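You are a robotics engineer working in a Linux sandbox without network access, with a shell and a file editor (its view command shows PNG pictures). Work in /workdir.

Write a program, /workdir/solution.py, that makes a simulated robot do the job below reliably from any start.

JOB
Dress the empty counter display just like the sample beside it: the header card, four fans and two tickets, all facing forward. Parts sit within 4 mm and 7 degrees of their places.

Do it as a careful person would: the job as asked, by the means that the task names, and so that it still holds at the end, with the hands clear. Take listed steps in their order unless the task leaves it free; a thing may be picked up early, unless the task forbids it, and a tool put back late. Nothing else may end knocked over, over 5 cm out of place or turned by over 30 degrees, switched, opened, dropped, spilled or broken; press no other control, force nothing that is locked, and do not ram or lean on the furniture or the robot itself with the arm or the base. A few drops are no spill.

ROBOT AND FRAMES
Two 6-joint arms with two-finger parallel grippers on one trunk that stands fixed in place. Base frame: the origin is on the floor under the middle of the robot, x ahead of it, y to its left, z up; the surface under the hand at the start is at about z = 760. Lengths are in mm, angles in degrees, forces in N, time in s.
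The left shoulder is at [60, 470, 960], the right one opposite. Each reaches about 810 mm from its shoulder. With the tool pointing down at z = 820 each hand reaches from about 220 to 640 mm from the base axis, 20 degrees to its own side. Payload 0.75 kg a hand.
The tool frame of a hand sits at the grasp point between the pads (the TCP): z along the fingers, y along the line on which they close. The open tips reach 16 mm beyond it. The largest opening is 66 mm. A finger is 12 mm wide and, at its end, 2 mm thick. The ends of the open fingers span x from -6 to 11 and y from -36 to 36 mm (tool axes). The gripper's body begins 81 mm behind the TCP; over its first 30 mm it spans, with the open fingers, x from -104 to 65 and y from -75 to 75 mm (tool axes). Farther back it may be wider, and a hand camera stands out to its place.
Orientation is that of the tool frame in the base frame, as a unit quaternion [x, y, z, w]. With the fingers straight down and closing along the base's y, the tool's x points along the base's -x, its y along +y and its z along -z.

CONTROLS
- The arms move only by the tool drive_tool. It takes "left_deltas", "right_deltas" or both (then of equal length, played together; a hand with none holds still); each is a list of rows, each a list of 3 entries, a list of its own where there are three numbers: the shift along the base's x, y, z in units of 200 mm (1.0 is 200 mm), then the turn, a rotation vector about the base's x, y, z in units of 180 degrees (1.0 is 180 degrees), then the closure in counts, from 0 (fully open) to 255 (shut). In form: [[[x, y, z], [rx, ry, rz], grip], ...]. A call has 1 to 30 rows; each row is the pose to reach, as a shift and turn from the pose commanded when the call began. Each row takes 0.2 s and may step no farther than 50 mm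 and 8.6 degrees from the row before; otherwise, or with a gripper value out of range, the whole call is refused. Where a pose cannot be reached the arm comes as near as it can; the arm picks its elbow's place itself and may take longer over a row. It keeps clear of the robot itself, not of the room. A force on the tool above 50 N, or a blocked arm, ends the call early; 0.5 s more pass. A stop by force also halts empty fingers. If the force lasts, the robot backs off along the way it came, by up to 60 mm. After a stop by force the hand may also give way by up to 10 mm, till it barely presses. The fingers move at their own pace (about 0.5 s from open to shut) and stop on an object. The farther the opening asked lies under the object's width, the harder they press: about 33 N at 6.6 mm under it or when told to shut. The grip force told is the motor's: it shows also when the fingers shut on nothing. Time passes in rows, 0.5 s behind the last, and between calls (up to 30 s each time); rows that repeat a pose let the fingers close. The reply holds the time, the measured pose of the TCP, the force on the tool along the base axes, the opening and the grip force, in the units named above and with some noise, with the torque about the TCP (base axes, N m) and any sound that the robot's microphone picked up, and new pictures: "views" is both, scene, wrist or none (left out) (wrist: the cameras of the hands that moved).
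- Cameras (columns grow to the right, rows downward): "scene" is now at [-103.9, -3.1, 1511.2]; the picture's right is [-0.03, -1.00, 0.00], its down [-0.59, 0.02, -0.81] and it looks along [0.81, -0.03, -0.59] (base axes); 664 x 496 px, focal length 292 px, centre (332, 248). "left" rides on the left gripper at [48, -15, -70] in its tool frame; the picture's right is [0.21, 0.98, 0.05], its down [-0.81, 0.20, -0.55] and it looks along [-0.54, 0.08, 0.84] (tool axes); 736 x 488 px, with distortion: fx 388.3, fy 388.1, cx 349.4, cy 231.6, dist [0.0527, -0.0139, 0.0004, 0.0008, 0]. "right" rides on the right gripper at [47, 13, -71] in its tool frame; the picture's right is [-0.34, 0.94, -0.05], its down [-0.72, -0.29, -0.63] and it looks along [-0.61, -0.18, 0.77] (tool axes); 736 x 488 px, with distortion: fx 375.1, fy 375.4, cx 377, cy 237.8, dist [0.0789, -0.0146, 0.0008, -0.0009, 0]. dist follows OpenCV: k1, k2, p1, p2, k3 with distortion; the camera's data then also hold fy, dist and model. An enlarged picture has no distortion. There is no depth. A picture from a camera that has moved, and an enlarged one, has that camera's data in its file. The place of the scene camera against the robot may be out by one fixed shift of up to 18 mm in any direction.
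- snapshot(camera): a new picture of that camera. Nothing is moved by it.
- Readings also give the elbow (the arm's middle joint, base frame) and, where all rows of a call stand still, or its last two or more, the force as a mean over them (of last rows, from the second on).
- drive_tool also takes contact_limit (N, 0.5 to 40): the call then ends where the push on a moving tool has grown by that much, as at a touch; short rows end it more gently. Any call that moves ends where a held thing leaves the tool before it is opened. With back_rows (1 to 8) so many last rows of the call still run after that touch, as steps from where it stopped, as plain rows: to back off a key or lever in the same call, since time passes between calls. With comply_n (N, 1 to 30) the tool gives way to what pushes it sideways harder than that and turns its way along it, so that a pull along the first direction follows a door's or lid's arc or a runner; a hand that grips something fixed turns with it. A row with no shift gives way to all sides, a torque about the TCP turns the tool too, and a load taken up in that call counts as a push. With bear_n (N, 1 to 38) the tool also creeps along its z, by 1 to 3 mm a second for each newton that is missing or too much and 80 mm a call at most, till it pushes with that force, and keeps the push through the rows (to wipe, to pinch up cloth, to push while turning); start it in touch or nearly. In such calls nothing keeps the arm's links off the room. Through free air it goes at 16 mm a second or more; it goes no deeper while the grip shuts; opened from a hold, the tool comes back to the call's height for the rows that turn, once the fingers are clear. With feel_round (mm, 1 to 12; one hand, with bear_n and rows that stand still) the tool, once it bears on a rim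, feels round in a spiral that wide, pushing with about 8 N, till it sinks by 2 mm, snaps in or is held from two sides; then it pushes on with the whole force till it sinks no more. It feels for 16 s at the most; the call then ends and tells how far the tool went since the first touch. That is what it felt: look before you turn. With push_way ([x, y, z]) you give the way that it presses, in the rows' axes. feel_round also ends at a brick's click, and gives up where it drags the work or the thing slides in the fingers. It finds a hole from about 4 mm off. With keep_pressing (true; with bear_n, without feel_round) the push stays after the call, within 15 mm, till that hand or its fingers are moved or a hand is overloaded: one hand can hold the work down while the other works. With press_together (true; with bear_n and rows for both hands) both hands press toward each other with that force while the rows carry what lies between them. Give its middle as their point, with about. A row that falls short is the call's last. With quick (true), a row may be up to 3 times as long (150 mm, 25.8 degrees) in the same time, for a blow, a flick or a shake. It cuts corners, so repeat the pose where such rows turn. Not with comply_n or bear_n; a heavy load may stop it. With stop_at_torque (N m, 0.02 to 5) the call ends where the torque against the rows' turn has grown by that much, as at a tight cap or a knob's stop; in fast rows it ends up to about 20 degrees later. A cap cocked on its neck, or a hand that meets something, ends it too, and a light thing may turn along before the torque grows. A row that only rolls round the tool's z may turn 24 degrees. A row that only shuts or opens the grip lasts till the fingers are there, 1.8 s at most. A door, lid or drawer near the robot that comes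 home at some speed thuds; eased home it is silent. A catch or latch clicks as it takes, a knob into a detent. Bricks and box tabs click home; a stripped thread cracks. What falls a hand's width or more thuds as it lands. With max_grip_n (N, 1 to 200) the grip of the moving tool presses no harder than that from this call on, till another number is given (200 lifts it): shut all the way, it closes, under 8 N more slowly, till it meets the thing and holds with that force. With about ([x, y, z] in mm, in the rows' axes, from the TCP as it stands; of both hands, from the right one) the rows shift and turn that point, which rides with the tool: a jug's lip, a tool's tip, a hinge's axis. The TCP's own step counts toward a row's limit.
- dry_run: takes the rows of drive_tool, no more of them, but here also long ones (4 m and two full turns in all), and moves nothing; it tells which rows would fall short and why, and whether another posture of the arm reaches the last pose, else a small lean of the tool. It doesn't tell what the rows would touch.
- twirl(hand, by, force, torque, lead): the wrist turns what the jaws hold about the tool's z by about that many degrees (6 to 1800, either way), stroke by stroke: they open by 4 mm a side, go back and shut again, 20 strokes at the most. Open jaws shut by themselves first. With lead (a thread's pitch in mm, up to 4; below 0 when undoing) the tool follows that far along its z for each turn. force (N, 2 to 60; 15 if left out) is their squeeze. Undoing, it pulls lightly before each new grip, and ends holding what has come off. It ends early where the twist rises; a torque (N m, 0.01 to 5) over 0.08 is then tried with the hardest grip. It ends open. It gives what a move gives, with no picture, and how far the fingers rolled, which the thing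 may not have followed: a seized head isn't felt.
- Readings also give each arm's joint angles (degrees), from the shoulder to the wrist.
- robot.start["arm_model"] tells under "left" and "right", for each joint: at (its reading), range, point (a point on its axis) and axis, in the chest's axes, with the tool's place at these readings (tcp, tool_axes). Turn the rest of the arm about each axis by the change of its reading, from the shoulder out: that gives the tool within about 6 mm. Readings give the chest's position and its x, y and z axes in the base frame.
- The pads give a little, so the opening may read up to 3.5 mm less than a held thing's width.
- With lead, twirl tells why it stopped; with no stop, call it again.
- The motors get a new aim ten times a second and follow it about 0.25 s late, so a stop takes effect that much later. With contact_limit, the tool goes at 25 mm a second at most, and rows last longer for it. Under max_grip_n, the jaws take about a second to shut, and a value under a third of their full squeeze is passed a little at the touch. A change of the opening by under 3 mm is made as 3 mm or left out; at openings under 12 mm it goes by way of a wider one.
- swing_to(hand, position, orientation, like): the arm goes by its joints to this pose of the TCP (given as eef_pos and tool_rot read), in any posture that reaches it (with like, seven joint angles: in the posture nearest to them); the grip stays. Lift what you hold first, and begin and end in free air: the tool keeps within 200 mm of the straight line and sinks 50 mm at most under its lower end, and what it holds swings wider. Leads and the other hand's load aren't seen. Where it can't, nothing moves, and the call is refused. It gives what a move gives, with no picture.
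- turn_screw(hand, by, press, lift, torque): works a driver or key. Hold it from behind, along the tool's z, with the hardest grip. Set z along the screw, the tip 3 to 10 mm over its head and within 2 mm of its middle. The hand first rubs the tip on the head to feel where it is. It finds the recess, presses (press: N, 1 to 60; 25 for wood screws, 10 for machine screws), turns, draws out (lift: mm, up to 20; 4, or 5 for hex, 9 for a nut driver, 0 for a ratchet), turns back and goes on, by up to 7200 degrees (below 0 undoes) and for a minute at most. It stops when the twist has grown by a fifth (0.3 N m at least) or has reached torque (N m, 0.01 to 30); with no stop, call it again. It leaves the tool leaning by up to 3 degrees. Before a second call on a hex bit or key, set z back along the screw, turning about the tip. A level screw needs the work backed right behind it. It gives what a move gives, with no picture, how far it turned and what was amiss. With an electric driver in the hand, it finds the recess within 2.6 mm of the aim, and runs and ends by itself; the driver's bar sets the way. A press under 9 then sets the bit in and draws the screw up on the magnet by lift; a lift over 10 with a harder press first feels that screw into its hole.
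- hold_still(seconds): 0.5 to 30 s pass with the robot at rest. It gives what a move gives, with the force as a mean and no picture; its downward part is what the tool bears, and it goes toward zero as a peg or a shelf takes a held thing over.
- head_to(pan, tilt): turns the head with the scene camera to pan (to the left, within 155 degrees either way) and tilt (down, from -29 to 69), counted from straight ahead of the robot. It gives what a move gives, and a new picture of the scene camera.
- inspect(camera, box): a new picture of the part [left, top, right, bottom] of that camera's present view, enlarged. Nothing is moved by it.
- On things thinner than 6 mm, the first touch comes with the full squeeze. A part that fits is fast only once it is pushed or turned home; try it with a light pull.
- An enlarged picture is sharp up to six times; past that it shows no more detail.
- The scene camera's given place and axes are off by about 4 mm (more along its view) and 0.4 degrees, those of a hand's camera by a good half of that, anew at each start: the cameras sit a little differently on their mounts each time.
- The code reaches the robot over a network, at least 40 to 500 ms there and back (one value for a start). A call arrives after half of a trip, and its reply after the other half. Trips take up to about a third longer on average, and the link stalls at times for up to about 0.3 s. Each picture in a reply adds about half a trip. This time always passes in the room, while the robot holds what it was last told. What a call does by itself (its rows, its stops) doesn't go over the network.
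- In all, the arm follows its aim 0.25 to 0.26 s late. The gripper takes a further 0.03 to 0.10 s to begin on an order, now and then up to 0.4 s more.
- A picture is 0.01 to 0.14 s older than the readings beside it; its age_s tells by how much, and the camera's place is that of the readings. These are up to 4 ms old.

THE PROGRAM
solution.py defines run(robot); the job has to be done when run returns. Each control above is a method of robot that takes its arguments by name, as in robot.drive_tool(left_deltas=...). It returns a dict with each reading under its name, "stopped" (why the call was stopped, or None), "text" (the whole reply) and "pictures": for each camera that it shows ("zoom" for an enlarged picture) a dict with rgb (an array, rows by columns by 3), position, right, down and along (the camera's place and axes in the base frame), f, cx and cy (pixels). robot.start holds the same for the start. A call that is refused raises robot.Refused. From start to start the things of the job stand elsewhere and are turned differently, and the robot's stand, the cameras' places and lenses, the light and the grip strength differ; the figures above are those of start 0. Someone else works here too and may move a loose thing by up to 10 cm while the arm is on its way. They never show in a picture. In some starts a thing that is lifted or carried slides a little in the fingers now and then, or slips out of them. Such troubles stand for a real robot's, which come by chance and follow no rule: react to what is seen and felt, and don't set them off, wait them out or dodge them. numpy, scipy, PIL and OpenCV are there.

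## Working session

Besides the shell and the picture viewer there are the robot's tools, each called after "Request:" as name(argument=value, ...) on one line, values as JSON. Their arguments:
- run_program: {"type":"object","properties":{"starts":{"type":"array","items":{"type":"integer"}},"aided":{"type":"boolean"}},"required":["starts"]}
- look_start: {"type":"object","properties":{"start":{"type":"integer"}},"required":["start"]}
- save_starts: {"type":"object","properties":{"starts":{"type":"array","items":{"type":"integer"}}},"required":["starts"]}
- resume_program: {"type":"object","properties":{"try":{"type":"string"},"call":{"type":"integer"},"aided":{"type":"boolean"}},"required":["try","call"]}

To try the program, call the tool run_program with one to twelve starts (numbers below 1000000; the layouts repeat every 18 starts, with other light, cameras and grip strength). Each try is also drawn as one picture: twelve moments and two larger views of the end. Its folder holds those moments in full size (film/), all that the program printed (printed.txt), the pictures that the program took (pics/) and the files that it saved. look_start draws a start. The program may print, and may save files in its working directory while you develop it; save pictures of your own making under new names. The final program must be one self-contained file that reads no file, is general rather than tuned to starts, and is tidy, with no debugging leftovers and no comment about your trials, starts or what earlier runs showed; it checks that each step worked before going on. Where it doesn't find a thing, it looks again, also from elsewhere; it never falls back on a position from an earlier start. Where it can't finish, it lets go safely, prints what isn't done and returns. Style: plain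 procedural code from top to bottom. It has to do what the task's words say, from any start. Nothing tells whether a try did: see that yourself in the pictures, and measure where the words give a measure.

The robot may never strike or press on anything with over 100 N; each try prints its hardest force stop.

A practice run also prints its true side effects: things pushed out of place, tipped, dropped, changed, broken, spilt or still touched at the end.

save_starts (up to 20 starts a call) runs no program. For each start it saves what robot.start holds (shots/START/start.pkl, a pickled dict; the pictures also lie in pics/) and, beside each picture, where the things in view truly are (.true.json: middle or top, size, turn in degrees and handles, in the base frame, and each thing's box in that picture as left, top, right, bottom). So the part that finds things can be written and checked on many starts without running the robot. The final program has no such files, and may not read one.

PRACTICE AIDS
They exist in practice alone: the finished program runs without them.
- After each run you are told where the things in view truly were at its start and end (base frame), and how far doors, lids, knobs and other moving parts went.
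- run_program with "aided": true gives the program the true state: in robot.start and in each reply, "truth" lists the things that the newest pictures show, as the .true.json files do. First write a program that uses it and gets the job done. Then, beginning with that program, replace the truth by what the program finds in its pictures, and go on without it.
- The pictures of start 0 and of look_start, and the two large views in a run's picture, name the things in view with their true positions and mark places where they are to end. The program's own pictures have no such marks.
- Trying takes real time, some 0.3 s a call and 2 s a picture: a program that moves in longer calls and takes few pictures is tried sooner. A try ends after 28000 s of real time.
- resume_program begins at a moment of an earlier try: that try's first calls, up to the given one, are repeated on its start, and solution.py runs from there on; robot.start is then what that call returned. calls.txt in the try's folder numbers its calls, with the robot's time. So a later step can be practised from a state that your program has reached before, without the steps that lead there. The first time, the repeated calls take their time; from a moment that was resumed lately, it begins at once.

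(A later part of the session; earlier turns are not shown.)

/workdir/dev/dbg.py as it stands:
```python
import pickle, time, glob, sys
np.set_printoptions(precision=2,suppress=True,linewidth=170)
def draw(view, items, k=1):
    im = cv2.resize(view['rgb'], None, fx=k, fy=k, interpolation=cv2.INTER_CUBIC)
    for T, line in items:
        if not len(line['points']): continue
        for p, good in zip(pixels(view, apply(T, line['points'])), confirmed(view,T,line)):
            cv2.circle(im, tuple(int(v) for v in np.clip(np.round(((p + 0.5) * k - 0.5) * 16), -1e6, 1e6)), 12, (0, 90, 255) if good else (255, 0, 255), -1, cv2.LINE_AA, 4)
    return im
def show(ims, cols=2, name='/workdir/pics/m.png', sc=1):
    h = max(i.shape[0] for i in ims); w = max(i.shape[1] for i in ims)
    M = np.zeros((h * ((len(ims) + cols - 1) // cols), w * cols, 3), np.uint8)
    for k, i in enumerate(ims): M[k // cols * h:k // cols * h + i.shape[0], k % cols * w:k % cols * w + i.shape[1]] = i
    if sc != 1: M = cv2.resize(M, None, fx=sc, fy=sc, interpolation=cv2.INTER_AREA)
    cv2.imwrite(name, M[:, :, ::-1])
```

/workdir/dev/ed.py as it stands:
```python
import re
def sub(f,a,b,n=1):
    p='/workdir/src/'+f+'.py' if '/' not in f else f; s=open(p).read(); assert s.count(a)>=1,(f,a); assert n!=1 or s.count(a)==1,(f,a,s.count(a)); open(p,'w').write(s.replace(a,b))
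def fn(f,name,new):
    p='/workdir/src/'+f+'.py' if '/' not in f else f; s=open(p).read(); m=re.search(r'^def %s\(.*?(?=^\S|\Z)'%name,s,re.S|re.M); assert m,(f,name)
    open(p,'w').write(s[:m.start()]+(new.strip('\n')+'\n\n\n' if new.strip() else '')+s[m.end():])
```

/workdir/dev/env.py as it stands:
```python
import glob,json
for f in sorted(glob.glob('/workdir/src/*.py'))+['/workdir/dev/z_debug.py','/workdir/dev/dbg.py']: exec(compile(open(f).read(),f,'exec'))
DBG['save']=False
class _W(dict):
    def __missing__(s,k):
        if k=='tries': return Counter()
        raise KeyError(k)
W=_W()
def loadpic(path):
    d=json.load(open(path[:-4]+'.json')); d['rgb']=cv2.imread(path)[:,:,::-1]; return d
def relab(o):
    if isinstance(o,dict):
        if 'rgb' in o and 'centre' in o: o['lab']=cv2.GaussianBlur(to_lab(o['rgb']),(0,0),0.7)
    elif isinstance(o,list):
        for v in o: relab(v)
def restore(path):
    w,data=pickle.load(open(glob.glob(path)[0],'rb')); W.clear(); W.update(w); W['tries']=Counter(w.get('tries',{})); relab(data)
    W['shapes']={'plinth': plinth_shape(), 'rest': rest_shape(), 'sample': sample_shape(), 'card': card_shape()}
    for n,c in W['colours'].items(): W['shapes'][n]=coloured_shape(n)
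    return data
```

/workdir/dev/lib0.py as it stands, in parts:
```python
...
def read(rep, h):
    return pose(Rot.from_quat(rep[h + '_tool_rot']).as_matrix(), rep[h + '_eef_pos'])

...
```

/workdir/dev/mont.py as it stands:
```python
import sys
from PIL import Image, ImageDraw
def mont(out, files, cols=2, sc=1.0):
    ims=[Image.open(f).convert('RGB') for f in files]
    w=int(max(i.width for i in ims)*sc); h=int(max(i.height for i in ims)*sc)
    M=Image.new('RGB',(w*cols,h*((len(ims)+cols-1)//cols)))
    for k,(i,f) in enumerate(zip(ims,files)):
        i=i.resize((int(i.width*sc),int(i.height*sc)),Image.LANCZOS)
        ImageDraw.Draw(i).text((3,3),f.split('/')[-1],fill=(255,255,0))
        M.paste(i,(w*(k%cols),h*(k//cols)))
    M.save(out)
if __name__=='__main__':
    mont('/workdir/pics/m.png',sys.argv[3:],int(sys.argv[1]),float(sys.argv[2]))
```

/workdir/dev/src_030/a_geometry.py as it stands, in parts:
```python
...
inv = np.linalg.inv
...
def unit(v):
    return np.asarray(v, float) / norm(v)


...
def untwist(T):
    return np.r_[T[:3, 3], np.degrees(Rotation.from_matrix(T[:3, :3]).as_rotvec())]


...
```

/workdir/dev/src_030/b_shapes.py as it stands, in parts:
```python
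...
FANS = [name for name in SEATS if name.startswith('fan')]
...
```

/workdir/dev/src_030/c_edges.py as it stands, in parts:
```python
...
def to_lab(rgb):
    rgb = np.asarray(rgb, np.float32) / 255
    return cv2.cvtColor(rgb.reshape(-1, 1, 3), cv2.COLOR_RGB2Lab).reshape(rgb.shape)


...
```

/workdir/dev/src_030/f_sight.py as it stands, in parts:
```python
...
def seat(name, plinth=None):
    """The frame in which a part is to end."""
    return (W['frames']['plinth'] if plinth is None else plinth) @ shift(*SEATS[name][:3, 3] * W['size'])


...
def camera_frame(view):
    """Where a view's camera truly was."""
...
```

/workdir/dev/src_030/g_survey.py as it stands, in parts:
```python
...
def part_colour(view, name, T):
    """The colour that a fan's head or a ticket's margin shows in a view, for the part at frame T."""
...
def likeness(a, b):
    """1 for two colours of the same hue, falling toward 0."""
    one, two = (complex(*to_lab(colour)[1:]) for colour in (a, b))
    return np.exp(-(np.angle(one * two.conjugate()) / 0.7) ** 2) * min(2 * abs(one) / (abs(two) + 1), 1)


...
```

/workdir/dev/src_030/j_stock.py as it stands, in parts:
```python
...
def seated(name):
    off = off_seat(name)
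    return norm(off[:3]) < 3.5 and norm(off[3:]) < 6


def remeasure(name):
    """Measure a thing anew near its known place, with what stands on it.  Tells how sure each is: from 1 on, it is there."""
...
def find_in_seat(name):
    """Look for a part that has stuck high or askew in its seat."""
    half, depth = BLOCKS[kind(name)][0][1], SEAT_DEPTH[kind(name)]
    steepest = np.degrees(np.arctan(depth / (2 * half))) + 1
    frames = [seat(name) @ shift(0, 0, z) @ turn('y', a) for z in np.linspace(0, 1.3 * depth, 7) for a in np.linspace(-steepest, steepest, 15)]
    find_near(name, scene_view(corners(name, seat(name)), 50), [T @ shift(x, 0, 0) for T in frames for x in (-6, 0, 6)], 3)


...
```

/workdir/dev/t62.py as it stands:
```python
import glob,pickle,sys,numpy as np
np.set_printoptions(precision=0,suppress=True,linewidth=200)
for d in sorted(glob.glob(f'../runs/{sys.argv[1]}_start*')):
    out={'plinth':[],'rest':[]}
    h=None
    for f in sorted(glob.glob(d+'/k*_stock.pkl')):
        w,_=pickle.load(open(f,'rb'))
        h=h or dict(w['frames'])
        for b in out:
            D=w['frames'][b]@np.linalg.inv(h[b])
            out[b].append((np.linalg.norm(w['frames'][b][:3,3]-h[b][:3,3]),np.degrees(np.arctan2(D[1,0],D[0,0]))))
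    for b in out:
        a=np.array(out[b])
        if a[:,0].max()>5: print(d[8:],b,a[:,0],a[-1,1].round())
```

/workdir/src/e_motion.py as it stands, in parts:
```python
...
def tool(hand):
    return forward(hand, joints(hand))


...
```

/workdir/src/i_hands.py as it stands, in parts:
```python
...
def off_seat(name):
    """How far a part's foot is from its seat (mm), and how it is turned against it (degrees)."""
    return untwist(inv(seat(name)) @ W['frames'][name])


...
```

```bash
cd /workdir && python3 - <<'EOF'
import cv2, numpy as np
d='runs/037_start351/'
for n in ['fit055_0','fit071_0','fit077_0','fit091_0']:
    print(cv2.imread(d+n+'.jpg').shape)
EOF
python3 dev/mont.py 2 1.2 runs/037_start351/fit055_0.jpg runs/037_start351/fit071_0.jpg runs/037_start351/fit077_0.jpg runs/037_start351/fit091_0.jpg; cat src/c_edges.py
```

```text
(496, 664, 3)
(496, 664, 3)
(496, 664, 3)
(488, 736, 3)
# ---------------------------------------------------------------- matching shapes to the edges in a picture


def to_lab(rgb):
    rgb = np.asarray(rgb, np.float32) / 255
    return cv2.cvtColor(rgb.reshape(-1, 1, 3), cv2.COLOR_RGB2Lab).reshape(rgb.shape)


def make_view(picture, camera):
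    """A picture freed of distortion, with the camera's frame as it was read."""
    rgb = np.ascontiguousarray(picture['rgb'], np.uint8)
    f, centre = picture['f'], np.array([picture['cx'], picture['cy']]) - 0.5
    if picture.get('dist') is not None:
        plain = np.array([[f, 0, centre[0]], [0, f, centre[1]], [0, 0, 1]])
        lens = plain.copy()
        lens[1, 1] = picture.get('fy', f)
        maps = cv2.initUndistortRectifyMap(lens, np.asarray(picture['dist'], float), None, plain,
                                           rgb.shape[1::-1], cv2.CV_32FC1)
        rgb = cv2.remap(rgb, *maps, cv2.INTER_CUBIC, borderMode=cv2.BORDER_REPLICATE)
    axes = Rotation.from_matrix(np.column_stack([picture['right'], picture['down'], picture['along']])).as_matrix()
    return {'camera': camera, 'rgb': rgb, 'lab': cv2.GaussianBlur(to_lab(rgb), (0, 0), 0.7), 'f': f,
            'centre': centre, 'size': np.array(rgb.shape[1::-1]), 'read': pose(axes, picture['position'])}


def pixels(view, points):
    """Where points given in the camera's frame fall in the picture."""
    return view['centre'] + view['f'] * points[..., :2] / np.maximum(points[..., 2:], 1.0)


def normals(view, T, points, directions):
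    d = pixels(view, apply(T, points + 0.1 * directions)) - pixels(view, apply(T, points))
    return d[:, ::-1] * [1, -1] / (norm(d, axis=1)[:, None] + 1e-12)


def cast(bodies, rays, up):
    """Depth and rough colour seen along rays (x/z, y/z); bodies are pairs of solids and their frame in the camera."""
    depth = np.full(len(rays), np.inf)
    rgb = np.tile(np.array(BENCH_COLOUR, float), (len(rays), 1))
    directions = np.column_stack([rays, np.ones(len(rays))])
    for solids, T in bodies:
        back = inv(T)
        own_up = unit(back[:3, :3] @ up)
        for s in solids:
            corners = apply(T, s['points'])
            if corners[:, 2].max() < 1:
                continue
            near = np.arange(len(rays))
            if corners[:, 2].min() > 1:
                flat = corners[:, :2] / corners[:, 2:]
                (x0, y0), (x1, y1) = flat.min(0), flat.max(0)
                near = np.flatnonzero((rays[:, 0] >= x0) & (rays[:, 0] <= x1) & (rays[:, 1] >= y0) & (rays[:, 1] <= y1))
            if not len(near):
                continue
            faces = s['planes'][:, :3]
            slope = directions[near] @ (faces @ back[:3, :3]).T + 1e-12
            t = -(faces @ back[:3, 3] + s['planes'][:, 3]) / slope
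            entries = np.where(slope < 0, t, -np.inf)
            entry = entries.max(1)
            hit = (entry < np.where(slope > 0, t, np.inf).min(1)) & (entry > 0) & (entry < depth[near])
            light = np.clip(faces[entries.argmax(1)[hit]] @ own_up, -0.3, 1)[:, None]
            depth[near[hit]] = entry[hit]
            rgb[near[hit]] = s['colour'] + light * (s['lit'] - s['colour'])
    return depth, rgb


def outline(view, solids, T, others=(), gap=5.0, margin=0):
    """Points on those edges of a shape that should show in the view, with the change of colour across each.

    High above the bench the background is unknown; there the change is given as zero, and any edge will do.
    """
    a = np.concatenate([s['points'][s['edges'][:, 0]] for s in solids])
    b = np.concatenate([s['points'][s['edges'][:, 1]] for s in solids])
    counts = np.minimum(norm(pixels(view, apply(T, a)) - pixels(view, apply(T, b)), axis=1) / gap + 0.6, 200).astype(int)
    edge = np.repeat(np.arange(len(a)), counts)
    along = (np.arange(len(edge)) - np.repeat(np.cumsum(counts) - counts, counts) + 0.5) / counts[edge]
    points = a[edge] + (b - a)[edge] * along[:, None]
    directions = (b - a)[edge] / norm((b - a)[edge], axis=1)[:, None]
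    ahead = apply(T, points)
    uv = pixels(view, ahead)
    inside = (ahead[:, 2] > 15) & (uv > 2 - margin).all(1) & (uv < view['size'] - 3 + margin).all(1)
    points, directions, distance, uv = points[inside], directions[inside], ahead[inside, 2], uv[inside]
    if not len(points):
        return {'points': points, 'directions': directions, 'steps': points}
    across = 0.4 * normals(view, T, points, directions)
    rays = (np.concatenate([uv + across, uv - across]) - view['centre']) / view['f']
    depth, rgb = cast([(solids, T), *others], rays, view['read'][2, :3])
    sides = to_lab(np.nan_to_num(rgb)).reshape(2, -1, 3)
    steps = sides[0] - sides[1]
    unknown = (depth.reshape(2, -1).max(0) > distance + 20) & (apply(view['read'] @ T, points)[:, 2] > W['level'] + 70)
    shown = (~np.isnan(rgb[:, 0]).reshape(2, -1).any(0) & (unknown | (norm(steps, axis=1) > 11))
             & (np.abs(depth.reshape(2, -1).min(0) - distance) < 4 * distance / view['f'] + 0.5))
    steps = steps * (~unknown / (norm(steps, axis=1) + 1e-6))[:, None]
    return {'points': points[shown], 'directions': directions[shown], 'steps': steps[shown]}


def thinned(line, count):
    keep = np.unique(np.linspace(0, len(line['points']) - 1, min(count, len(line['points']))).astype(int))
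    return {key: values[keep] for key, values in line.items()}


def nearest_edges(view, T, line, reach):
    """For each outline point: its normal, and the weight and offset of the best like edge along it."""
    uv = pixels(view, apply(T, line['points']))
    n = normals(view, T, line['points'], line['directions'])
    offsets = np.arange(-np.ceil(2 * reach) - 2, np.ceil(2 * reach) + 3) / 2
    profile = 0
    for aside in (-1.5, 0, 1.5):
        at = ((uv + aside * n[:, ::-1] * [1, -1])[:, None] + offsets[:, None] * n[:, None]).astype(np.float32)
        profile += cv2.remap(view['lab'], at[..., 0], at[..., 1], cv2.INTER_LINEAR, borderMode=cv2.BORDER_REPLICATE) / 3
    change = profile[:, 2:] - profile[:, :-2]
    slope = np.where(line['steps'].any(1)[:, None], np.einsum('nkc,nc->nk', change, line['steps']), norm(change, axis=2) - 1.5)
    before, here, after, offsets = slope[:, :-2], slope[:, 1:-1], slope[:, 2:], offsets[2:-2]
    weight = np.where((here >= before) & (here > after) & (here > 1.5), here / (np.abs(here) + 5), 0)
    best = np.arange(len(uv)), (weight * np.exp(-0.7 * (offsets / reach) ** 2)).argmax(1)
    peak = 0.25 * (before - after)[best] / np.minimum((before - 2 * here + after)[best], -1e-6)
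    return n, weight[best], offsets[best[1]] + np.clip(peak, -0.25, 0.25)


def confirmed(view, T, line):
    """Which outline points lie on a like edge of the picture."""
    _, weight, offset = nearest_edges(view, T, line, 2)
    return (weight > 0.27) & (np.abs(offset) < 1.2)


def edge_field(view, cell):
    """The picture's colour gradients, of bounded length, and their direction without sign, in cells of so many pixels."""
    if ('field', cell) not in view:
        soft = cv2.GaussianBlur(view['lab'], (0, 0), 0.5 * cell)
        x, y = (cv2.Sobel(soft, cv2.CV_32F, k, 1 - k)[::cell, ::cell] for k in (1, 0))
        length = np.sqrt((x * x + y * y).sum(2, keepdims=True)) + 1e-6
        unsigned = 0.8 * np.dstack([(x * x - y * y).sum(2), (2 * x * y).sum(2)]) / length
        view['field', cell] = np.dstack([x, y, unsigned]) / (length + 40 / cell ** 0.5)
    return view['field', cell]


def wanted_gradients(view, T, line):
    """For each outline point, what the edge field should hold there."""
    x, y = normals(view, T, line['points'], line['directions']).T[..., None]
    unknown = ~line['steps'].any(1)[:, None]
    return np.hstack([x * line['steps'], y * line['steps'], unknown * (x * x - y * y), unknown * 2 * x * y]).astype(np.float32)


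def fit_map(view, T, line, reach, cell):
    """How well an outline fits when shifted in the picture by up to reach pixels, cell by cell."""
    field, r = edge_field(view, cell), int(np.ceil(reach / cell))
    at = np.round(pixels(view, apply(T, line['points'])) / cell).astype(int)
    total = np.zeros((2 * r + 1, 2 * r + 1), np.float32)
    rows, columns = field.shape[:2]
    for (u, v), gradient in zip(at.tolist(), wanted_gradients(view, T, line)):
        u0, u1, v0, v1 = max(u - r, 0), min(u + r + 1, columns), max(v - r, 0), min(v + r + 1, rows)
        if u0 < u1 and v0 < v1:
            total[v0 - v + r:v1 - v + r, u0 - u + r:u1 - u + r] += field[v0:v1, u0:u1] @ gradient
    return total / max(len(at), 1)


def fit_shifted(view, T, line, shifts, cell):
    """How well an outline fits after each of some shifts in space, given in the camera's axes."""
    field = edge_field(view, cell)
    at = np.round(pixels(view, apply(T, line['points']) + shifts[:, None]) / cell).astype(int)
    within = np.clip(at, 0, np.array(field.shape[1::-1]) - 1)
    fits = np.einsum('snc,nc->sn', field[within[..., 1], within[..., 0]], wanted_gradients(view, T, line))
    return (fits * (at == within).all(-1)).mean(1)


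def slide(view, T, line, reach, cell):
    """The shift in the picture, within reach pixels, at which an outline fits best, and its score."""
    scores = fit_map(view, T, line, reach, cell)
    v, u = np.unravel_index(scores.argmax(), scores.shape)
    return (np.array([u, v]) - len(scores) // 2) * cell, scores.max()


def refine(items, frames, x, spread, reaches):
    """Adjust parameters x, expected within spread of zero, till the outlines lie on the pictures' edges.

    items are pairs of a view and an outline; frames(x) gives for each the shape's frame in the camera.
    """
    x, prior = np.array(x, float), 1 / np.square(spread)
    for reach in reaches:
        now = np.array(frames(x))
        change = np.stack([(np.array(frames(x + d)) - now)[:, :3] * 1e3 for d in 1e-3 * np.eye(len(x))], -1)
        slopes, offsets, weights = [], [], []
        for (view, line), T, dT in zip(items, now, change):
            n, weight, offset = nearest_edges(view, T, line, reach)
            p = apply(T, line['points'])
            sideways = np.column_stack([n, -(n * p[:, :2]).sum(1) / p[:, 2]]) * view['f'] / p[:, 2:]
            lever = sideways[:, :, None] * np.column_stack([line['points'], np.ones(len(p))])[:, None]
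            slopes.append(lever.reshape(-1, 12) @ dT.reshape(12, -1))
            offsets.append(offset)
            weights.append(weight)
        slopes, offsets, weights = np.concatenate(slopes), np.concatenate(offsets), np.concatenate(weights)
        step = np.zeros(len(x))
        for width in reach / np.arange(1.0, 5.0):
            trust = 0.3 * weights / (1 + ((offsets - slopes @ step) / width) ** 2) ** 1.5
            information = slopes.T @ (slopes * trust[:, None]) + np.diag(prior)
            step = np.linalg.solve(information, slopes.T @ (trust * offsets) - x * prior)
        x += step
    return x


def on_level(view, camera, uv, z):
    """The point at height z that shows at a pixel."""
    ray = camera[:3, :3] @ np.r_[(uv - view['centre']) / view['f'], 1]
    return camera[:3, 3] + ray * (z - camera[2, 3]) / ray[2]


def distinct(places, count):
    """The best few of a list of (score, position, yaw, size) that differ from each other."""
    kept = []
    for place in sorted(places, key=lambda p: -p[0]):
        if len(kept) < count and all(norm(place[1] - p[1]) > 12 or abs((place[2] - p[2] + 180) % 360 - 180) > 10 for p in kept):
            kept.append(place)
    return kept


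def scan(view, camera, solids, stance, level, yaws, sizes):
    """Search a view for a shape that stands on the bench in a given stance, turned by one of the yaws.

    Returns the likeliest places, each as (score, frame, size).
    """
    def seen_at(at, yaw, size):
        return inv(camera) @ shift(*at) @ turn('z', yaw) @ scaled(size) @ stance

    def slid(line, at, yaw, size, reach, cell):
        offset, score = slide(view, seen_at(at, yaw, size), line, reach, cell)
        return score, on_level(view, camera, pixels(view, apply(inv(camera), at)) + offset, level), yaw, size

    anchors = [on_level(view, camera, np.array([u, v]), level)
               for u in range(64, view['size'][0] + 32, 120) for v in range(64, view['size'][1] + 32, 120)]
    rough, closer, places = [], [], []
    for yaw in yaws:
        line = thinned(outline(view, solids, seen_at(np.mean(anchors, axis=0), yaw, 1), margin=300), 120)
        rough += [slid(line, anchor, yaw, size, 64, 4) for anchor in anchors for size in sizes]
    for _, at, yaw, size in distinct(rough, 8):
        line = thinned(outline(view, solids, seen_at(at, yaw, size), margin=300), 200)
        for step in (4, 3, 2, 1.4, 0.8):
            trials = [(yaw + d, size + k) for d in (-step, 0, step) for k in (-step / 150, 0, step / 150)
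                      if min(sizes) - 0.012 < size + k < max(sizes) + 0.012]
            score, at, yaw, size = max((slid(line, at, *trial, 16, 4 if step > 2 else 2) for trial in trials), key=lambda p: p[0])
        closer.append((score, at, yaw, size))
    for _, at, yaw, size in distinct(closer, 3):
        def frames(x):
            return [seen_at(at + [x[0], x[1], 0], yaw + x[2], size + x[3] / 100)]

        line = outline(view, solids, frames(np.zeros(4))[0], margin=300)
        x = refine([(view, line)], frames, np.zeros(4), [10, 10, 5, 1], (5, 4, 3, 2, 2))
        T = frames(x)[0]
        size += x[3] / 100
        places.append((slide(view, T, line, 0, 2)[1] * confirmed(view, T, line).mean(), camera @ T @ scaled(1 / size), size))
    return places


def colour_at(view, T, points, skipped):
    """The colour of the picture at points of a shape, leaving out the palest share of them."""
    u, v = np.clip(np.round(pixels(view, apply(T, points))), 0, view['size'] - 1).astype(int).T
    strength = norm(view['lab'][v, u, 1:], axis=1)
    return np.median(view['rgb'][v, u][strength >= np.quantile(strength, skipped)], axis=0)
```

View /workdir/pics/m.png

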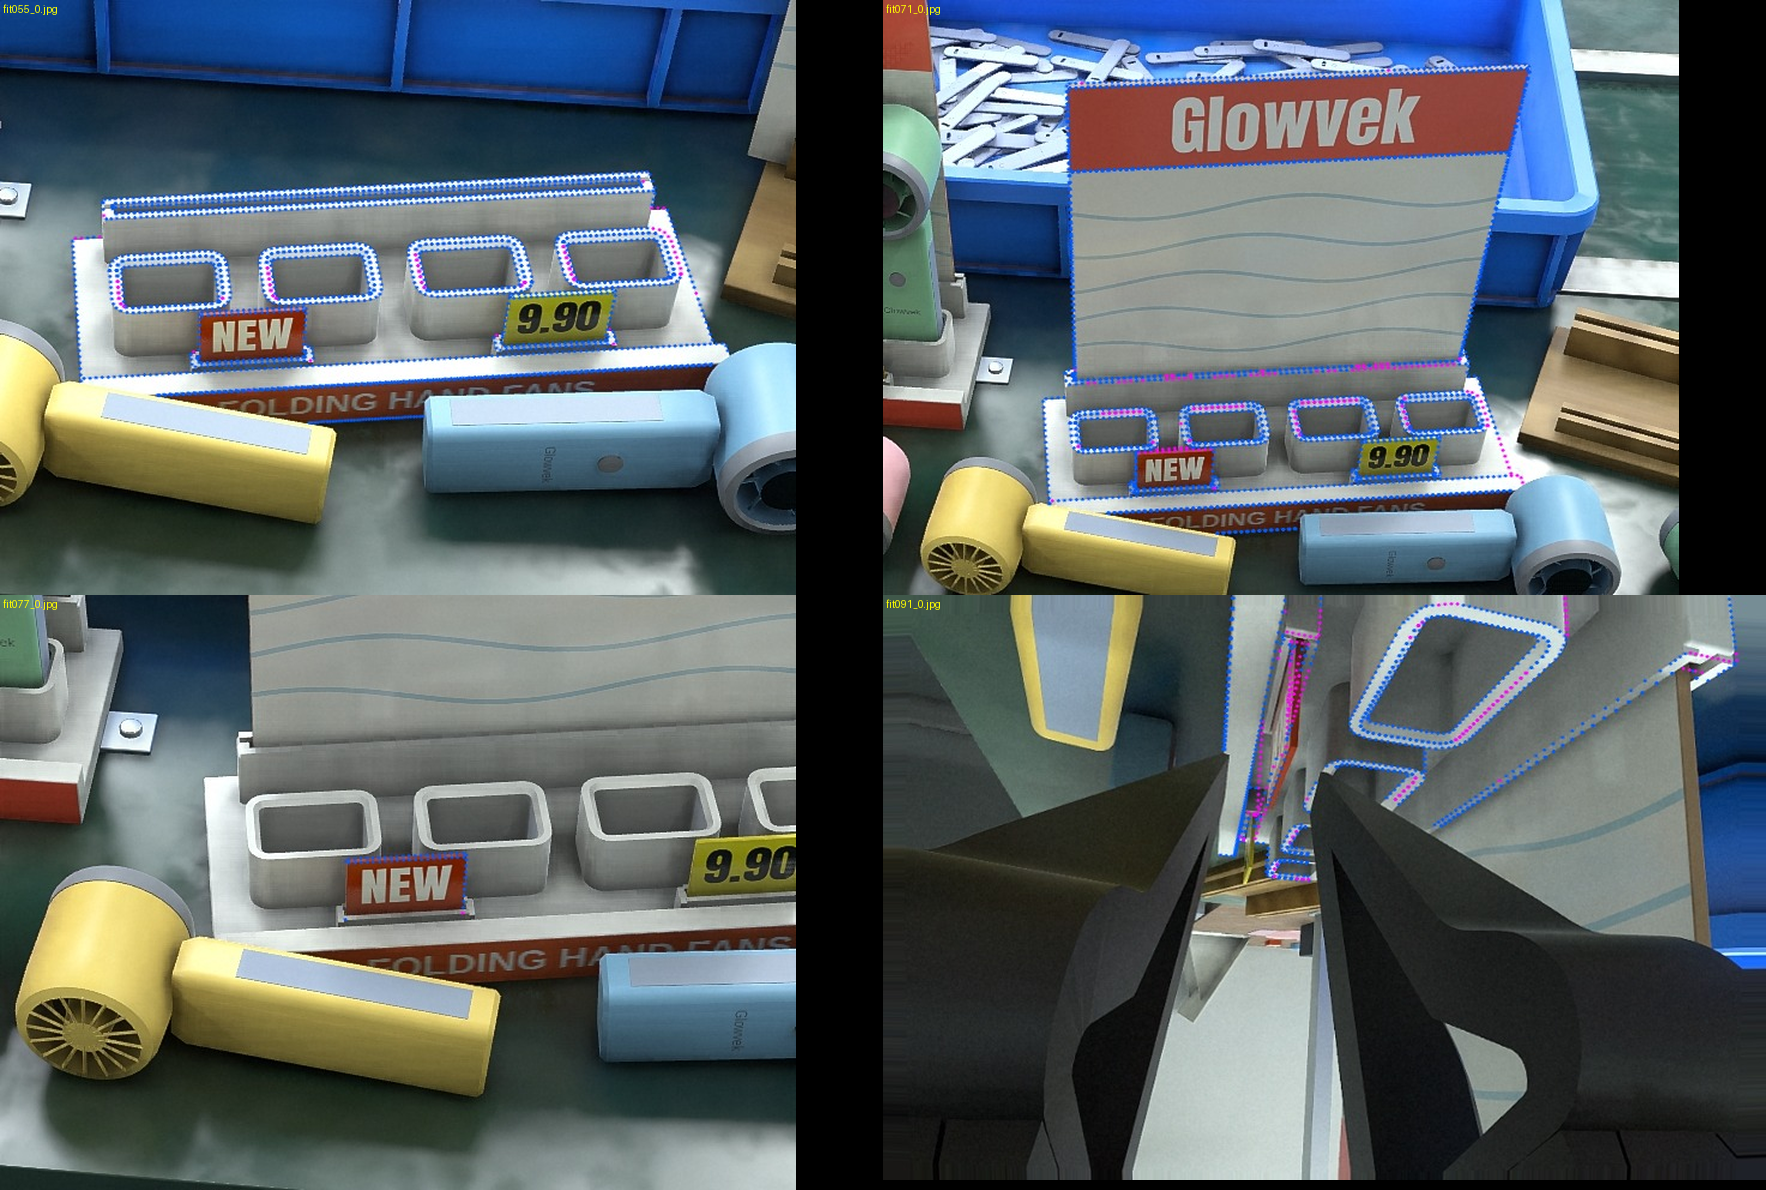

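```bash
cd /workdir && export OMP_NUM_THREADS=1 OPENBLAS_NUM_THREADS=1 && ls runs/037_start351/*.pkl | sed -n 25,45p | xargs -n1 basename | tr '\n' ' '; cd dev && python3 - <<'EOF'
exec(open('env.py').read())
for k in ('078','091','126'):
    restore(f'/workdir/runs/037_start351/k{k}_stock.pkl')
    eye=(inv(seat('ticket 1'))@camera_frame(W['wide view']))[:3,3]
    print(off_seat('ticket 1'), unit(eye), unit(off_seat('ticket 1')[:3]))
EOF
cd ..; grep -n -E " 48[0-9]\.| 49[0-4]\." runs/037_start324/calls.txt | cut -c1-260 | head -20; sed -n 219,262p runs/037_start324/dbg.txt | cut -c1-160 | grep -v -E "near|fit s/"; python3 dev/mont.py 2 1.0 runs/037_start324/fit068_0.jpg runs/037_start324/fit069_0.jpg
```

```text
k054_look.pkl k061_look.pkl k061_stock.pkl k062_look.pkl k063_hold.pkl k064_hold.pkl k065_look.pkl k066_look.pkl k067_hold.pkl k068_watch.pkl k069_watch.pkl k070_watch.pkl k078_look.pkl k078_stock.pkl k079_look.pkl k080_hold.pkl k081_watch.pkl k082_watch.pkl k083_watch.pkl k091_look.pkl k091_stock.pkl [-1.1  -3.51  3.06 -0.26 -0.   -0.01] [-0.09 -0.67  0.74] [-0.23 -0.73  0.64]
[ 0.22 -3.29  3.05 -0.33  0.06 -0.8 ] [-0.09 -0.67  0.74] [ 0.05 -0.73  0.68]
[-0.07 -4.98  3.04 -0.08  0.2   0.07] [-0.09 -0.67  0.74] [-0.01 -0.85  0.52]
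245:245 480.8 s drive_tool
246:246 480.8 s snapshot
247:247 482.6 s drive_tool
248:248 483.7 s drive_tool
249:249 484.9 s drive_tool
250:250 485.9 s drive_tool
251:251 488.0 s drive_tool
252:252 492.8 s drive_tool
253:253 493.6 s swing_to
254:254 493.7 s inspect
255:255 494.1 s inspect
256:256 494.4 s inspect
257:257 494.6 s inspect
258:258 494.9 s inspect
 801  138  494 #76 STOCK {'t1': ((1.6), (0.9)), 't2': ((0.7), (0.1))}
 806  143  494 #76 access plinth [3.62 2.42 1.95 1.89 2.44]
 806  143  494 #76 access rest [10.06]
 807  144  494 #76 DRAG ('rest', 'right') [-34.46 -27.61   0.02  -0.01  -0.01 -12.19]
 815  144  508 #76   fit r/rt 0.62(237) | rt 0.59
 815  144  508 #77 before [  6.2    2.33 -14.13  -0.18   0.1    0.86]
 817  145  509 #77   fit r/rt 0.67(260) | rt 0.65
 817  145  509 #78 before [ 1.99 -0.11 -0.04 -0.38 -0.02 -0.16]
 820  145  513 #78 at [-1.3  -0.13  0.12  0.   -0.33  0.33]
 822  145  514 #78 shut 13.5 12.4
 827  145  519 #78 drawn [ 1.57 -3.72 -3.6   0.37  0.32 -0.  ]
 828  145  520 #78 drawn [ 1.82 -3.6  -3.3   0.72 -0.15  0.12]
 831  145  522 #78 drawn [ 1.7  -3.39 -3.16  0.67  0.04  0.32]
 833  145  524 #78 drawn [-5.33  5.47  4.63 -0.36 -0.03 -0.4 ]
 834  145  525 #78 drawn [-5.28  5.54  4.58 -0.42  0.06 -0.37]
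 836  145  527 #78 drawn [-5.15  5.25  4.51 -0.51  0.28 -0.24]
 838  145  528 #78 drawn [-4.03  3.18  3.68 -0.87  0.04 -0.12]
 840  145  530 #78 drawn [-1.87 -1.5   1.15  0.02 -0.2   0.12]
 853  146  542 #84 STOCK {'t1': ((1.6), (0.9)), 't2': ((0.6), (0.1))}
 858  150  542 #84 access plinth [3.61 2.43 1.95 1.89 2.44]
 858  150  542 #84 access rest [0.]
 859  150  542 #84 PICK card 4.6 right 98,212/-90v 0
 866  150  556 #84   fit r/cd 0.89(628) | cd 0.86
 866  150  556 #85 before [ 8.31 16.34 -1.33  0.16  0.32  1.16]
 868  150  558 #85   fit r/cd 0.84(552) | cd 0.72
```

View /workdir/pics/m.png

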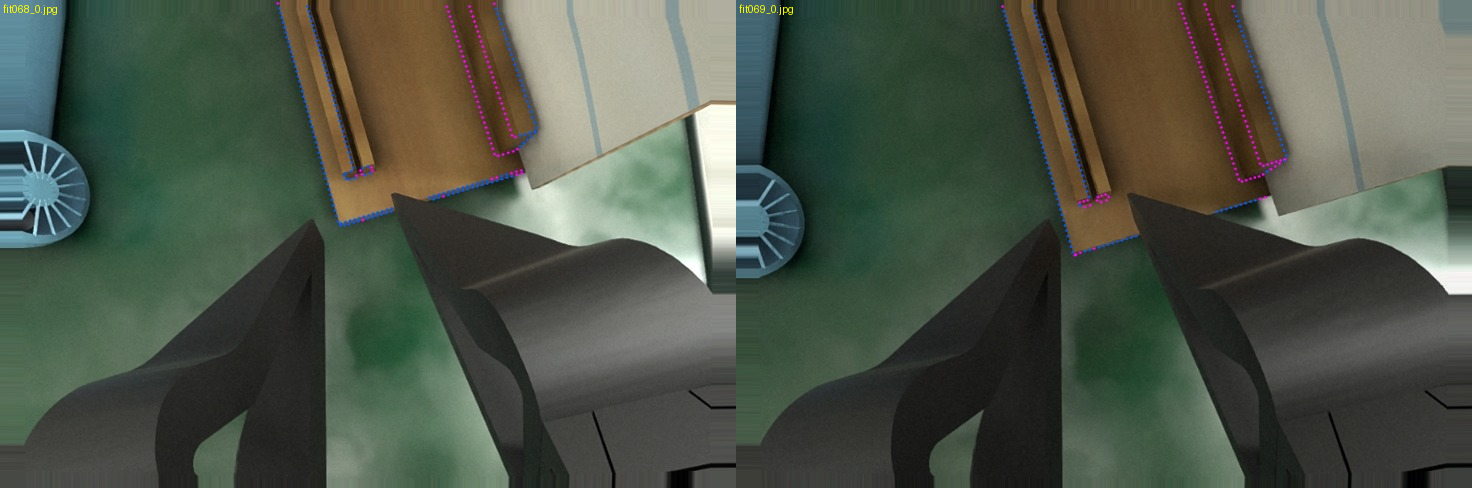

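```bash
cd /workdir && export OMP_NUM_THREADS=1 OPENBLAS_NUM_THREADS=1 && cd dev && python3 - <<'EOF'
exec(open('env.py').read())
for k in ('069_look','077_look'):
    restore(f'/workdir/runs/037_start324/k{k}.pkl')
    print((inv(W['frames']['rest'])@tool('right')).round(2))
restore(f'/workdir/runs/037_start324/k068_stock.pkl'); a=W['frames']['rest']
restore(f'/workdir/runs/037_start324/k076_stock.pkl'); print(untwist(inv(a)@W['frames']['rest']))
EOF
python3 t62.py '037'; cd ..; python3 dev/st.py 037; grep -h -B1 -A1 " shut " runs/037_*/dbg.txt | grep -B1 -A0 "drawn" | grep shut | awk '{print $6,$7}' | tr '\n' ';'; sed -n 1,60p src/b_shapes.py
```

```text
[[ -0.77   0.    -0.64 109.62]
 [ -0.03   1.     0.04 -37.42]
 [  0.64   0.05  -0.77  53.63]
 [  0.     0.     0.     1.  ]]
[[  0.64   0.01  -0.77 113.79]
 [  0.04  -1.     0.03 -36.99]
 [ -0.77  -0.05  -0.64  51.85]
 [  0.     0.     0.     1.  ]]
[-0.63  2.01 -0.    0.    0.    0.54]
037_start324 plinth [ 0. 42. 41. 41. 43. 43. 43. 43. 43. 43. 43. 43.] -18.0
037_start324 rest [ 0.  0.  1.  1.  1.  3. 43. 43. 43. 43. 43. 43.] -11.0
037_start328 rest [ 0.  0.  0. 29. 29. 29. 29. 29. 29.] 24.0
037_start331 plinth [ 0. 43. 43. 43. 43. 43. 43. 43. 43.] 17.0
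037_start332 plinth [ 0. 45. 45. 45. 45. 45. 45. 45. 45. 45.] -6.0
037_start332 rest [ 0.  0.  0.  0. 43. 43. 43. 43. 43. 43.] -21.0
037_start333 plinth [ 0. 40. 40. 40. 40. 40. 40. 40. 40. 40.] 10.0
037_start338 plinth [ 0. 45. 45. 44. 44. 44. 44. 44. 44. 44. 44.] 11.0
037_start338 rest [ 0.  0.  0.  2. 41. 41. 41. 41. 41. 41. 41.] -24.0
037_start342 plinth [ 0. 41. 41. 41. 41. 41. 41. 41. 41. 41. 41.] -18.0
037_start342 rest [ 0.  0.  0.  0.  0. 26. 26. 26. 26. 26. 26.] -12.0
037_start347 rest [0. 0. 0. 7. 7. 7. 7. 7. 7.] -18.0
037_start349 plinth [ 0. 44. 44. 44. 44. 44. 44. 44. 44.] 15.0
037_start351 plinth [ 0. 38. 38. 38. 38. 38. 38. 38. 38. 38. 38. 38. 38. 38. 38. 38. 38.] 9.0
037_start356 plinth [ 0. 44. 45. 43. 43. 44. 44. 43. 43. 43.] 12.0
037_start356 rest [ 0.  0.  0.  1. 22. 22. 22. 22. 22. 22.] -24.0
 again 037_start324 ticket left [ 3.   0.1 18.2] [ 3.5  1.9 11. ] [ 3.4  0.6 11.1 -1.3 -2.5  0.1]
 again 037_start329 ticket left [-3.5  0.7 18.2] [ 5.8  3.9 13.3] [ 6.   3.6 13.3  0.5 -0.9  1. ]
 again 037_start338 fan left [ 0.1  0.7 30.3] [ 0.9  2.6 23.8] [-0.   0.8 23.5 -0.8  0.1  0.1]
fan 48 attempts [ 0 47  1] z [2.4 2.6 3.5 4.7 5.4] y [-2.1 -1.7  1.1  1.4]
ticket 26 attempts [ 0 24  2] z [1.9 1.9 2.1 2.2 2.6] y [-0.3 -0.2  0.7  0.7]
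card 12 attempts [ 0 12] z [1.3 1.9 2.3 3.1 3.9] y [-0.1 -0.   0.7  0.7]
47.2 47.8;47.2 47.8;13.5 12.4;13.9 12.7;14.1 12.8;49.1 49.8;54.4 55.4;15.8 14.4;54.2 55.1;15.7 14.3;48.9 49.4;14.0 12.8;47.2 47.8;47.2 47.8;13.7 12.4;13.6 12.8;49.3 49.8;54.3 55.2;15.9 14.4;48.8 49.5;14.1 12.9;# ---------------------------------------------------------------- shapes of the things, at their nominal size

BENCH_COLOUR = (50, 70, 55)
FLOOR = 12.0
SEATS = {'card': shift(0, 44, FLOOR),
         'fan 1': shift(-99, -4, FLOOR), 'fan 2': shift(-33, -4, FLOOR),
         'fan 3': shift(33, -4, FLOOR), 'fan 4': shift(99, -4, FLOOR),
         'ticket 1': shift(-66, -37.9, FLOOR), 'ticket 2': shift(66, -37.9, FLOOR)}
SEAT_DEPTH = {'card': 28.0, 'fan': 28.0, 'ticket': 14.0}
BASES = ('plinth', 'rest')
FANS = [name for name in SEATS if name.startswith('fan')]
TICKETS = [name for name in SEATS if name.startswith('ticket')]


def kind(name):
    return name.split()[0]


def box(x0, x1, y0, y1, z0, z1):
    return np.array(list(itertools.product((x0, x1), (y0, y1), (z0, z1))), float)


def rounded(width, depth, radius, z):
    """The corners of a level rectangle with rounded corners."""
    return np.array([[sx * (width / 2 - radius) + radius * np.cos(a), sy * (depth / 2 - radius) + radius * np.sin(a), z]
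                     for k, (sx, sy) in enumerate([(1, 1), (-1, 1), (-1, -1), (1, -1)])
                     for a in np.linspace(k, k + 1, 3) * np.pi / 2])


def drum(profile, z, sides=32):
    """The corners of a round body along y, from its (radius, y) profile."""
    return np.array([[r * np.cos(a), y, z + r * np.sin(a)] for r, y in profile
                     for a in np.arange(sides) * 2 * np.pi / sides])


def solid(points, colour, lit=None):
    """A convex solid with the colour of its upright and of its upturned faces.  Without a colour it only hides."""
    points = np.array(points, float)
    hull = ConvexHull(points)
    planes = hull.equations
    edges = [np.delete(hull.simplices[i], k) for i in range(len(planes)) for k, j in enumerate(hull.neighbors[i])
             if j > i and planes[i, :3] @ planes[j, :3] < 0.999]
    colour = np.full(3, np.nan) if colour is None else np.array(colour, float)
    return {'points': points, 'edges': np.array(edges), 'colour': colour,
            'lit': np.minimum(1.4 * colour, 255) if lit is None else np.array(lit, float),
            'planes': planes[np.unique(np.round(planes, 3) + 0.0, axis=0, return_index=True)[1]]}


def moved(solids, T):
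    return [solid(apply(T, s['points']), s['colour'], s['lit']) for s in solids]


def plinth_shape():
    wall, rim = (165, 163, 155), (250, 250, 250)
    solids = [solid(box(-140, 140, -43.3, 55.2, 0, FLOOR), wall, (190, 188, 182)),
              solid(box(-140, 140, -55, -43.3, 0, 23.7), wall, rim),
              solid(box(-139.5, 139.5, -55.3, -55, 0.3, 23.4), (140, 50, 30))]
    for seat, outer, inner, thick, mouth, gap in (('card', 125.5, 121.2, 6.4, 3.25, 2.4),
                                                  ('ticket 1', 26.2, 23.4, 4.4, 2.3, 1.4),
                                                  ('ticket 2', 26.2, 23.4, 4.4, 2.3, 1.4)):
```

```bash
cd /workdir && export OMP_NUM_THREADS=1 OPENBLAS_NUM_THREADS=1 && python3 - <<'EOF'
exec(open('/workdir/dev/ed.py').read())
sub('j_stock','''    """Look for a part that has stuck high or askew in its seat."""
''','''    """Look for a part in its seat, where it may also have stuck high or askew."""
    W['frames'][name] = seat(name)
    if remeasure(name)[name] >= 1 and seated(name):
        return
''')
EOF
grep " find " runs/037_start324/dbg.txt | head -20; echo; grep -H " find " runs/03[017]_*/dbg.txt | awk '$4=="#0" || $5=="#0"' | sed -E 's/runs\///; s/\/dbg.txt:.*find//' | awk '{ if ($2=="fan") print $4,$1,$2,$3; else print $3,$1,$2}' | sort -n | head -24
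```

```text
  45   13   14 #0 find plinth 0.57 [660.48 138.4  760.  ] 0.942
  64   20   14 #0 find sample 0.36 [753.32 439.33 760.  ] 0.942
  69   22   14 #0 find fan 1 0.94 [554.55 275.6  777.64] 0.944
  75   25   14 #0 find fan 2 0.19 [448.67 -88.38 777.41] 0.934
  77   25   14 #0 find fan 2 0.19 [448.61 -87.2  777.68] 0.941
  78   25   14 #0 find fan 2 0.0 [601.23 521.34 777.47] 0.941
 143   39   14 #0 find plinth 0.57 [661.18 137.97 760.  ] 0.942
 182   46   14 #0 find sample 0.36 [754.14 439.01 760.  ] 0.942
 197   49   14 #0 find fan 1 0.98 [555.25 275.37 777.62] 0.944
 212   52   14 #0 find fan 2 0.27 [449.4  -88.68 777.37] 0.936
 226   55   14 #0 find fan 3 0.73 [601.34 521.25 777.73] 0.945
 245   58   14 #0 find fan 4 0.8 [461.53 109.14 777.57] 0.944
 267   62   14 #0 find card 0.33 [ 652.31 -178.6   768.61] 0.949

0.0 037_start324 fan 2
0.19 037_start324 fan 2
0.19 037_start324 fan 2
0.27 037_start324 fan 2
0.32 037_start342 card
0.33 031_start278 card
0.33 037_start324 card
0.34 037_start356 fan 2
0.35 037_start338 sample
0.36 030_start245 card
0.36 030_start245 fan 3
0.36 031_start273 sample
0.36 037_start324 sample
0.36 037_start324 sample
0.36 037_start347 sample
0.37 031_start273 card
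0.37 031_start280 sample
0.37 037_start329 sample
0.38 030_start234 sample
0.38 030_start255 sample
0.38 031_start280 card
0.38 031_start284 sample
0.39 030_start241 fan 3
0.39 037_start347 card
```

```bash
cd /workdir && export OMP_NUM_THREADS=1 OPENBLAS_NUM_THREADS=1 && ls runs/037_start324/pics | head -30 | tr '\n' ' '; cd dev && python3 - <<'EOF'
exec(open('env.py').read())
for r in sorted(glob.glob('/workdir/runs/03[017]_start*')):
    views,scene=restore(r+'/k000_cal.pkl')
    out=[]
    for n,v in zip(FANS,scene[2:6]):
        c=part_colour(v,n,W['frames'][n]); a,b=(complex(*to_lab(x)[1:]) for x in (c,W['colours'][n]))
        others=max(likeness(c,W['colours'][m]) for m in FANS if m!=n)
        out.append('%.2f/%.2f (%2.0f %4.0f|%2.0f %4.0f)'%(likeness(c,W['colours'][n]),others,abs(a),np.degrees(np.angle(a)),abs(b),np.degrees(np.angle(b))))
    print(r[-12:],'  '.join(out))
EOF
cd ..; python3 dev/mont.py 2 1.0 runs/037_start324/fit010_11.jpg runs/037_start324/fit010_13.jpg
```

```text
000_left.json 000_left.png 000_right.json 000_right.png 000_scene.json 000_scene.png 009_scene.json 009_scene.png 010_zoom.json 010_zoom.png 011_zoom.json 011_zoom.png 012_zoom.json 012_zoom.png 013_zoom.json 013_zoom.png 015_zoom.json 015_zoom.png 017_zoom.json 017_zoom.png 018_zoom.json 018_zoom.png 020_zoom.json 020_zoom.png 021_zoom.json 021_zoom.png 022_scene.json 022_scene.png 023_zoom.json 023_zoom.png 030_start222 0.98/0.13 (48  102|43   96)  1.00/0.00 (22 -104|18 -102)  1.00/0.03 (15   27|17   26)  1.00/0.10 (23  157|23  159)
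030_start228 1.00/0.08 (55   92|46   92)  0.89/0.01 (23 -115|20 -101)  0.95/0.02 (22   11|21   20)  1.00/0.09 (27  154|27  156)
030_start232 0.99/0.21 (43   90|42   94)  0.68/0.03 (15 -135|14 -110)  0.76/0.02 (19   18|19   39)  0.98/0.22 (26  143|24  149)
030_start234 0.99/0.20 (64   97|49   92)  0.86/0.03 (23 -136|16 -121)  0.93/0.03 (24   17|21   28)  0.99/0.18 (41  144|33  147)
030_start238 0.99/0.17 (59   94|47   90)  0.98/0.00 (25  -94|16 -100)  0.98/0.17 (27   37|23   31)  0.99/0.10 (24  151|23  148)
030_start241 0.77/0.25 (60  106|62   85)  0.89/0.00 (26 -103|28  -89)  0.53/0.02 (17  -11|34   20)  0.97/0.08 (26  146|28  153)
030_start245 0.98/0.06 (37   97|40  102)  0.84/0.04 (23 -101|25  -84)  0.40/0.03 (15   -9|14   30)  0.77/0.08 (18  165|16 -174)
030_start247 0.96/0.22 (69   99|44   91)  0.94/0.00 (27 -101|14 -111)  0.98/0.17 (26   38|20   32)  0.99/0.09 (31  153|26  149)
030_start251 0.99/0.14 (53   92|40   89)  0.89/0.03 (19 -136|14 -122)  0.96/0.04 (20   17|19   24)  1.00/0.14 (30  146|28  148)
030_start255 0.93/0.22 (52  102|39   91)  0.82/0.00 (22  -99|14 -117)  0.79/0.14 (17   37|17   18)  0.98/0.07 (22  157|24  151)
030_start260 0.94/0.32 (57   97|53   87)  1.00/0.03 (18 -146|15 -145)  1.00/0.12 (25   29|25   28)  1.00/0.17 (36  140|36  140)
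030_start263 1.00/0.11 (60  102|53   99)  0.97/0.01 (29 -107|25 -100)  0.86/0.00 (19    7|20   23)  1.00/0.10 (31  160|26  162)
031_start271 0.93/0.08 (49   96|39   85)  0.96/0.02 (32  -90|21  -98)  0.92/0.02 (20    3|23   -8)  0.92/0.01 (20  171|21  159)
031_start273 0.93/0.21 (54   98|50   87)  0.99/0.00 (20 -102|17 -106)  0.88/0.18 (19   39|26   25)  0.99/0.07 (22  151|32  148)
031_start275 0.98/0.06 (58   98|52   92)  0.99/0.00 (35  -88|27  -91)  0.97/0.04 (21   23|22   16)  0.98/0.02 (20  170|23  165)
031_start278 0.98/0.05 (50   99|53   94)  1.00/0.00 (31  -94|29  -94)  0.99/0.01 (19    5|24    9)  1.00/0.03 (23  168|27  168)
031_start279 0.94/0.13 (58   94|59   85)  1.00/0.00 (25 -112|23 -111)  1.00/0.02 (24    8|30    8)  1.00/0.06 (28  152|33  152)
031_start280 1.00/0.09 (52   96|38   96)  0.94/0.00 (23 -103|16  -93)  0.95/0.04 (20   25|17   34)  0.98/0.11 (23  155|18  161)
031_start283 0.92/0.11 (56  102|42   90)  0.93/0.01 (34  -85|22  -96)  0.78/0.04 (18   22|22    2)  0.88/0.01 (18  176|22  162)
031_start284 0.90/0.27 (60  116|43  104)  0.96/0.00 (35 -103|21 -111)  0.60/0.03 (15   33|11    4)  1.00/0.13 (38  161|29  162)
031_start285 0.98/0.01 (50  101|42   96)  1.00/0.02 (41  -82|32  -83)  0.99/0.02 (20   -5|21   -1)  0.98/0.01 (17 -167|19 -172)
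031_start299 1.00/0.15 (45   98|37   96)  0.95/0.03 (18 -131|14 -122)  0.96/0.01 (14   11|14   19)  1.00/0.16 (28  150|24  153)
031_start306 0.97/0.09 (53   92|52   85)  1.00/0.00 (25 -102|22 -102)  1.00/0.03 (24   10|26   13)  1.00/0.05 (24  155|27  154)
031_start310 1.00/0.05 (39   91|54   89)  0.97/0.00 (26  -98|28  -92)  0.89/0.01 (21   -9|26    5)  1.00/0.02 (19  164|27  162)
037_start324 0.98/0.14 (48  100|39   95)  0.50/0.04 (18 -131|15  -97)  0.88/0.02 (19   18|18   32)  0.97/0.15 (27  150|21  157)
037_start328 0.99/0.17 (61   88|53   92)  0.83/0.01 (25 -121|17 -103)  0.75/0.02 (24   13|24   35)  0.98/0.16 (36  147|25  152)
037_start329 0.98/0.16 (63   96|44   91)  1.00/0.00 (25 -105|17 -107)  0.98/0.12 (26   32|21   26)  1.00/0.09 (28  153|26  150)
037_start331 1.00/0.09 (55   94|47   93)  0.97/0.00 (24 -105|21  -98)  0.94/0.01 (22    9|20   19)  0.99/0.11 (27  153|25  157)
037_start332 0.98/0.11 (46   98|46   93)  0.99/0.00 (25 -100|21 -104)  0.99/0.02 (18   16|21   12)  0.99/0.05 (21  161|26  158)
037_start333 0.99/0.04 (56   94|36   90)  1.00/0.00 (31  -96|19  -97)  1.00/0.01 (24    5|18    5)  1.00/0.04 (23  164|16  166)
037_start338 0.98/0.02 (48   94|33   88)  1.00/0.01 (30  -94|21  -95)  1.00/0.01 (21   -6|20   -8)  0.99/0.02 (19  169|17  172)
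037_start342 0.99/0.11 (60   98|49   95)  0.85/0.01 (25 -117|20 -101)  0.84/0.01 (22   14|20   30)  0.99/0.11 (31  155|25  158)
037_start347 1.00/0.08 (58   91|34   91)  0.99/0.00 (25 -106|15 -102)  1.00/0.03 (24   16|18   15)  1.00/0.09 (25  153|20  155)
037_start349 1.00/0.05 (54   84|35   83)  0.96/0.00 (22 -106|15  -98)  0.99/0.02 (28    4|20    8)  1.00/0.06 (23  151|18  153)
037_start351 0.96/0.14 (52   99|43   91)  0.99/0.00 (26 -110|20 -106)  1.00/0.01 (19    3|19    4)  1.00/0.07 (27  157|25  156)
037_start356 0.87/0.39 (48  107|52   92)  0.51/0.05 (18 -143|15 -110)  0.85/0.06 (25   25|25   41)  0.98/0.23 (35  140|29  146)
```

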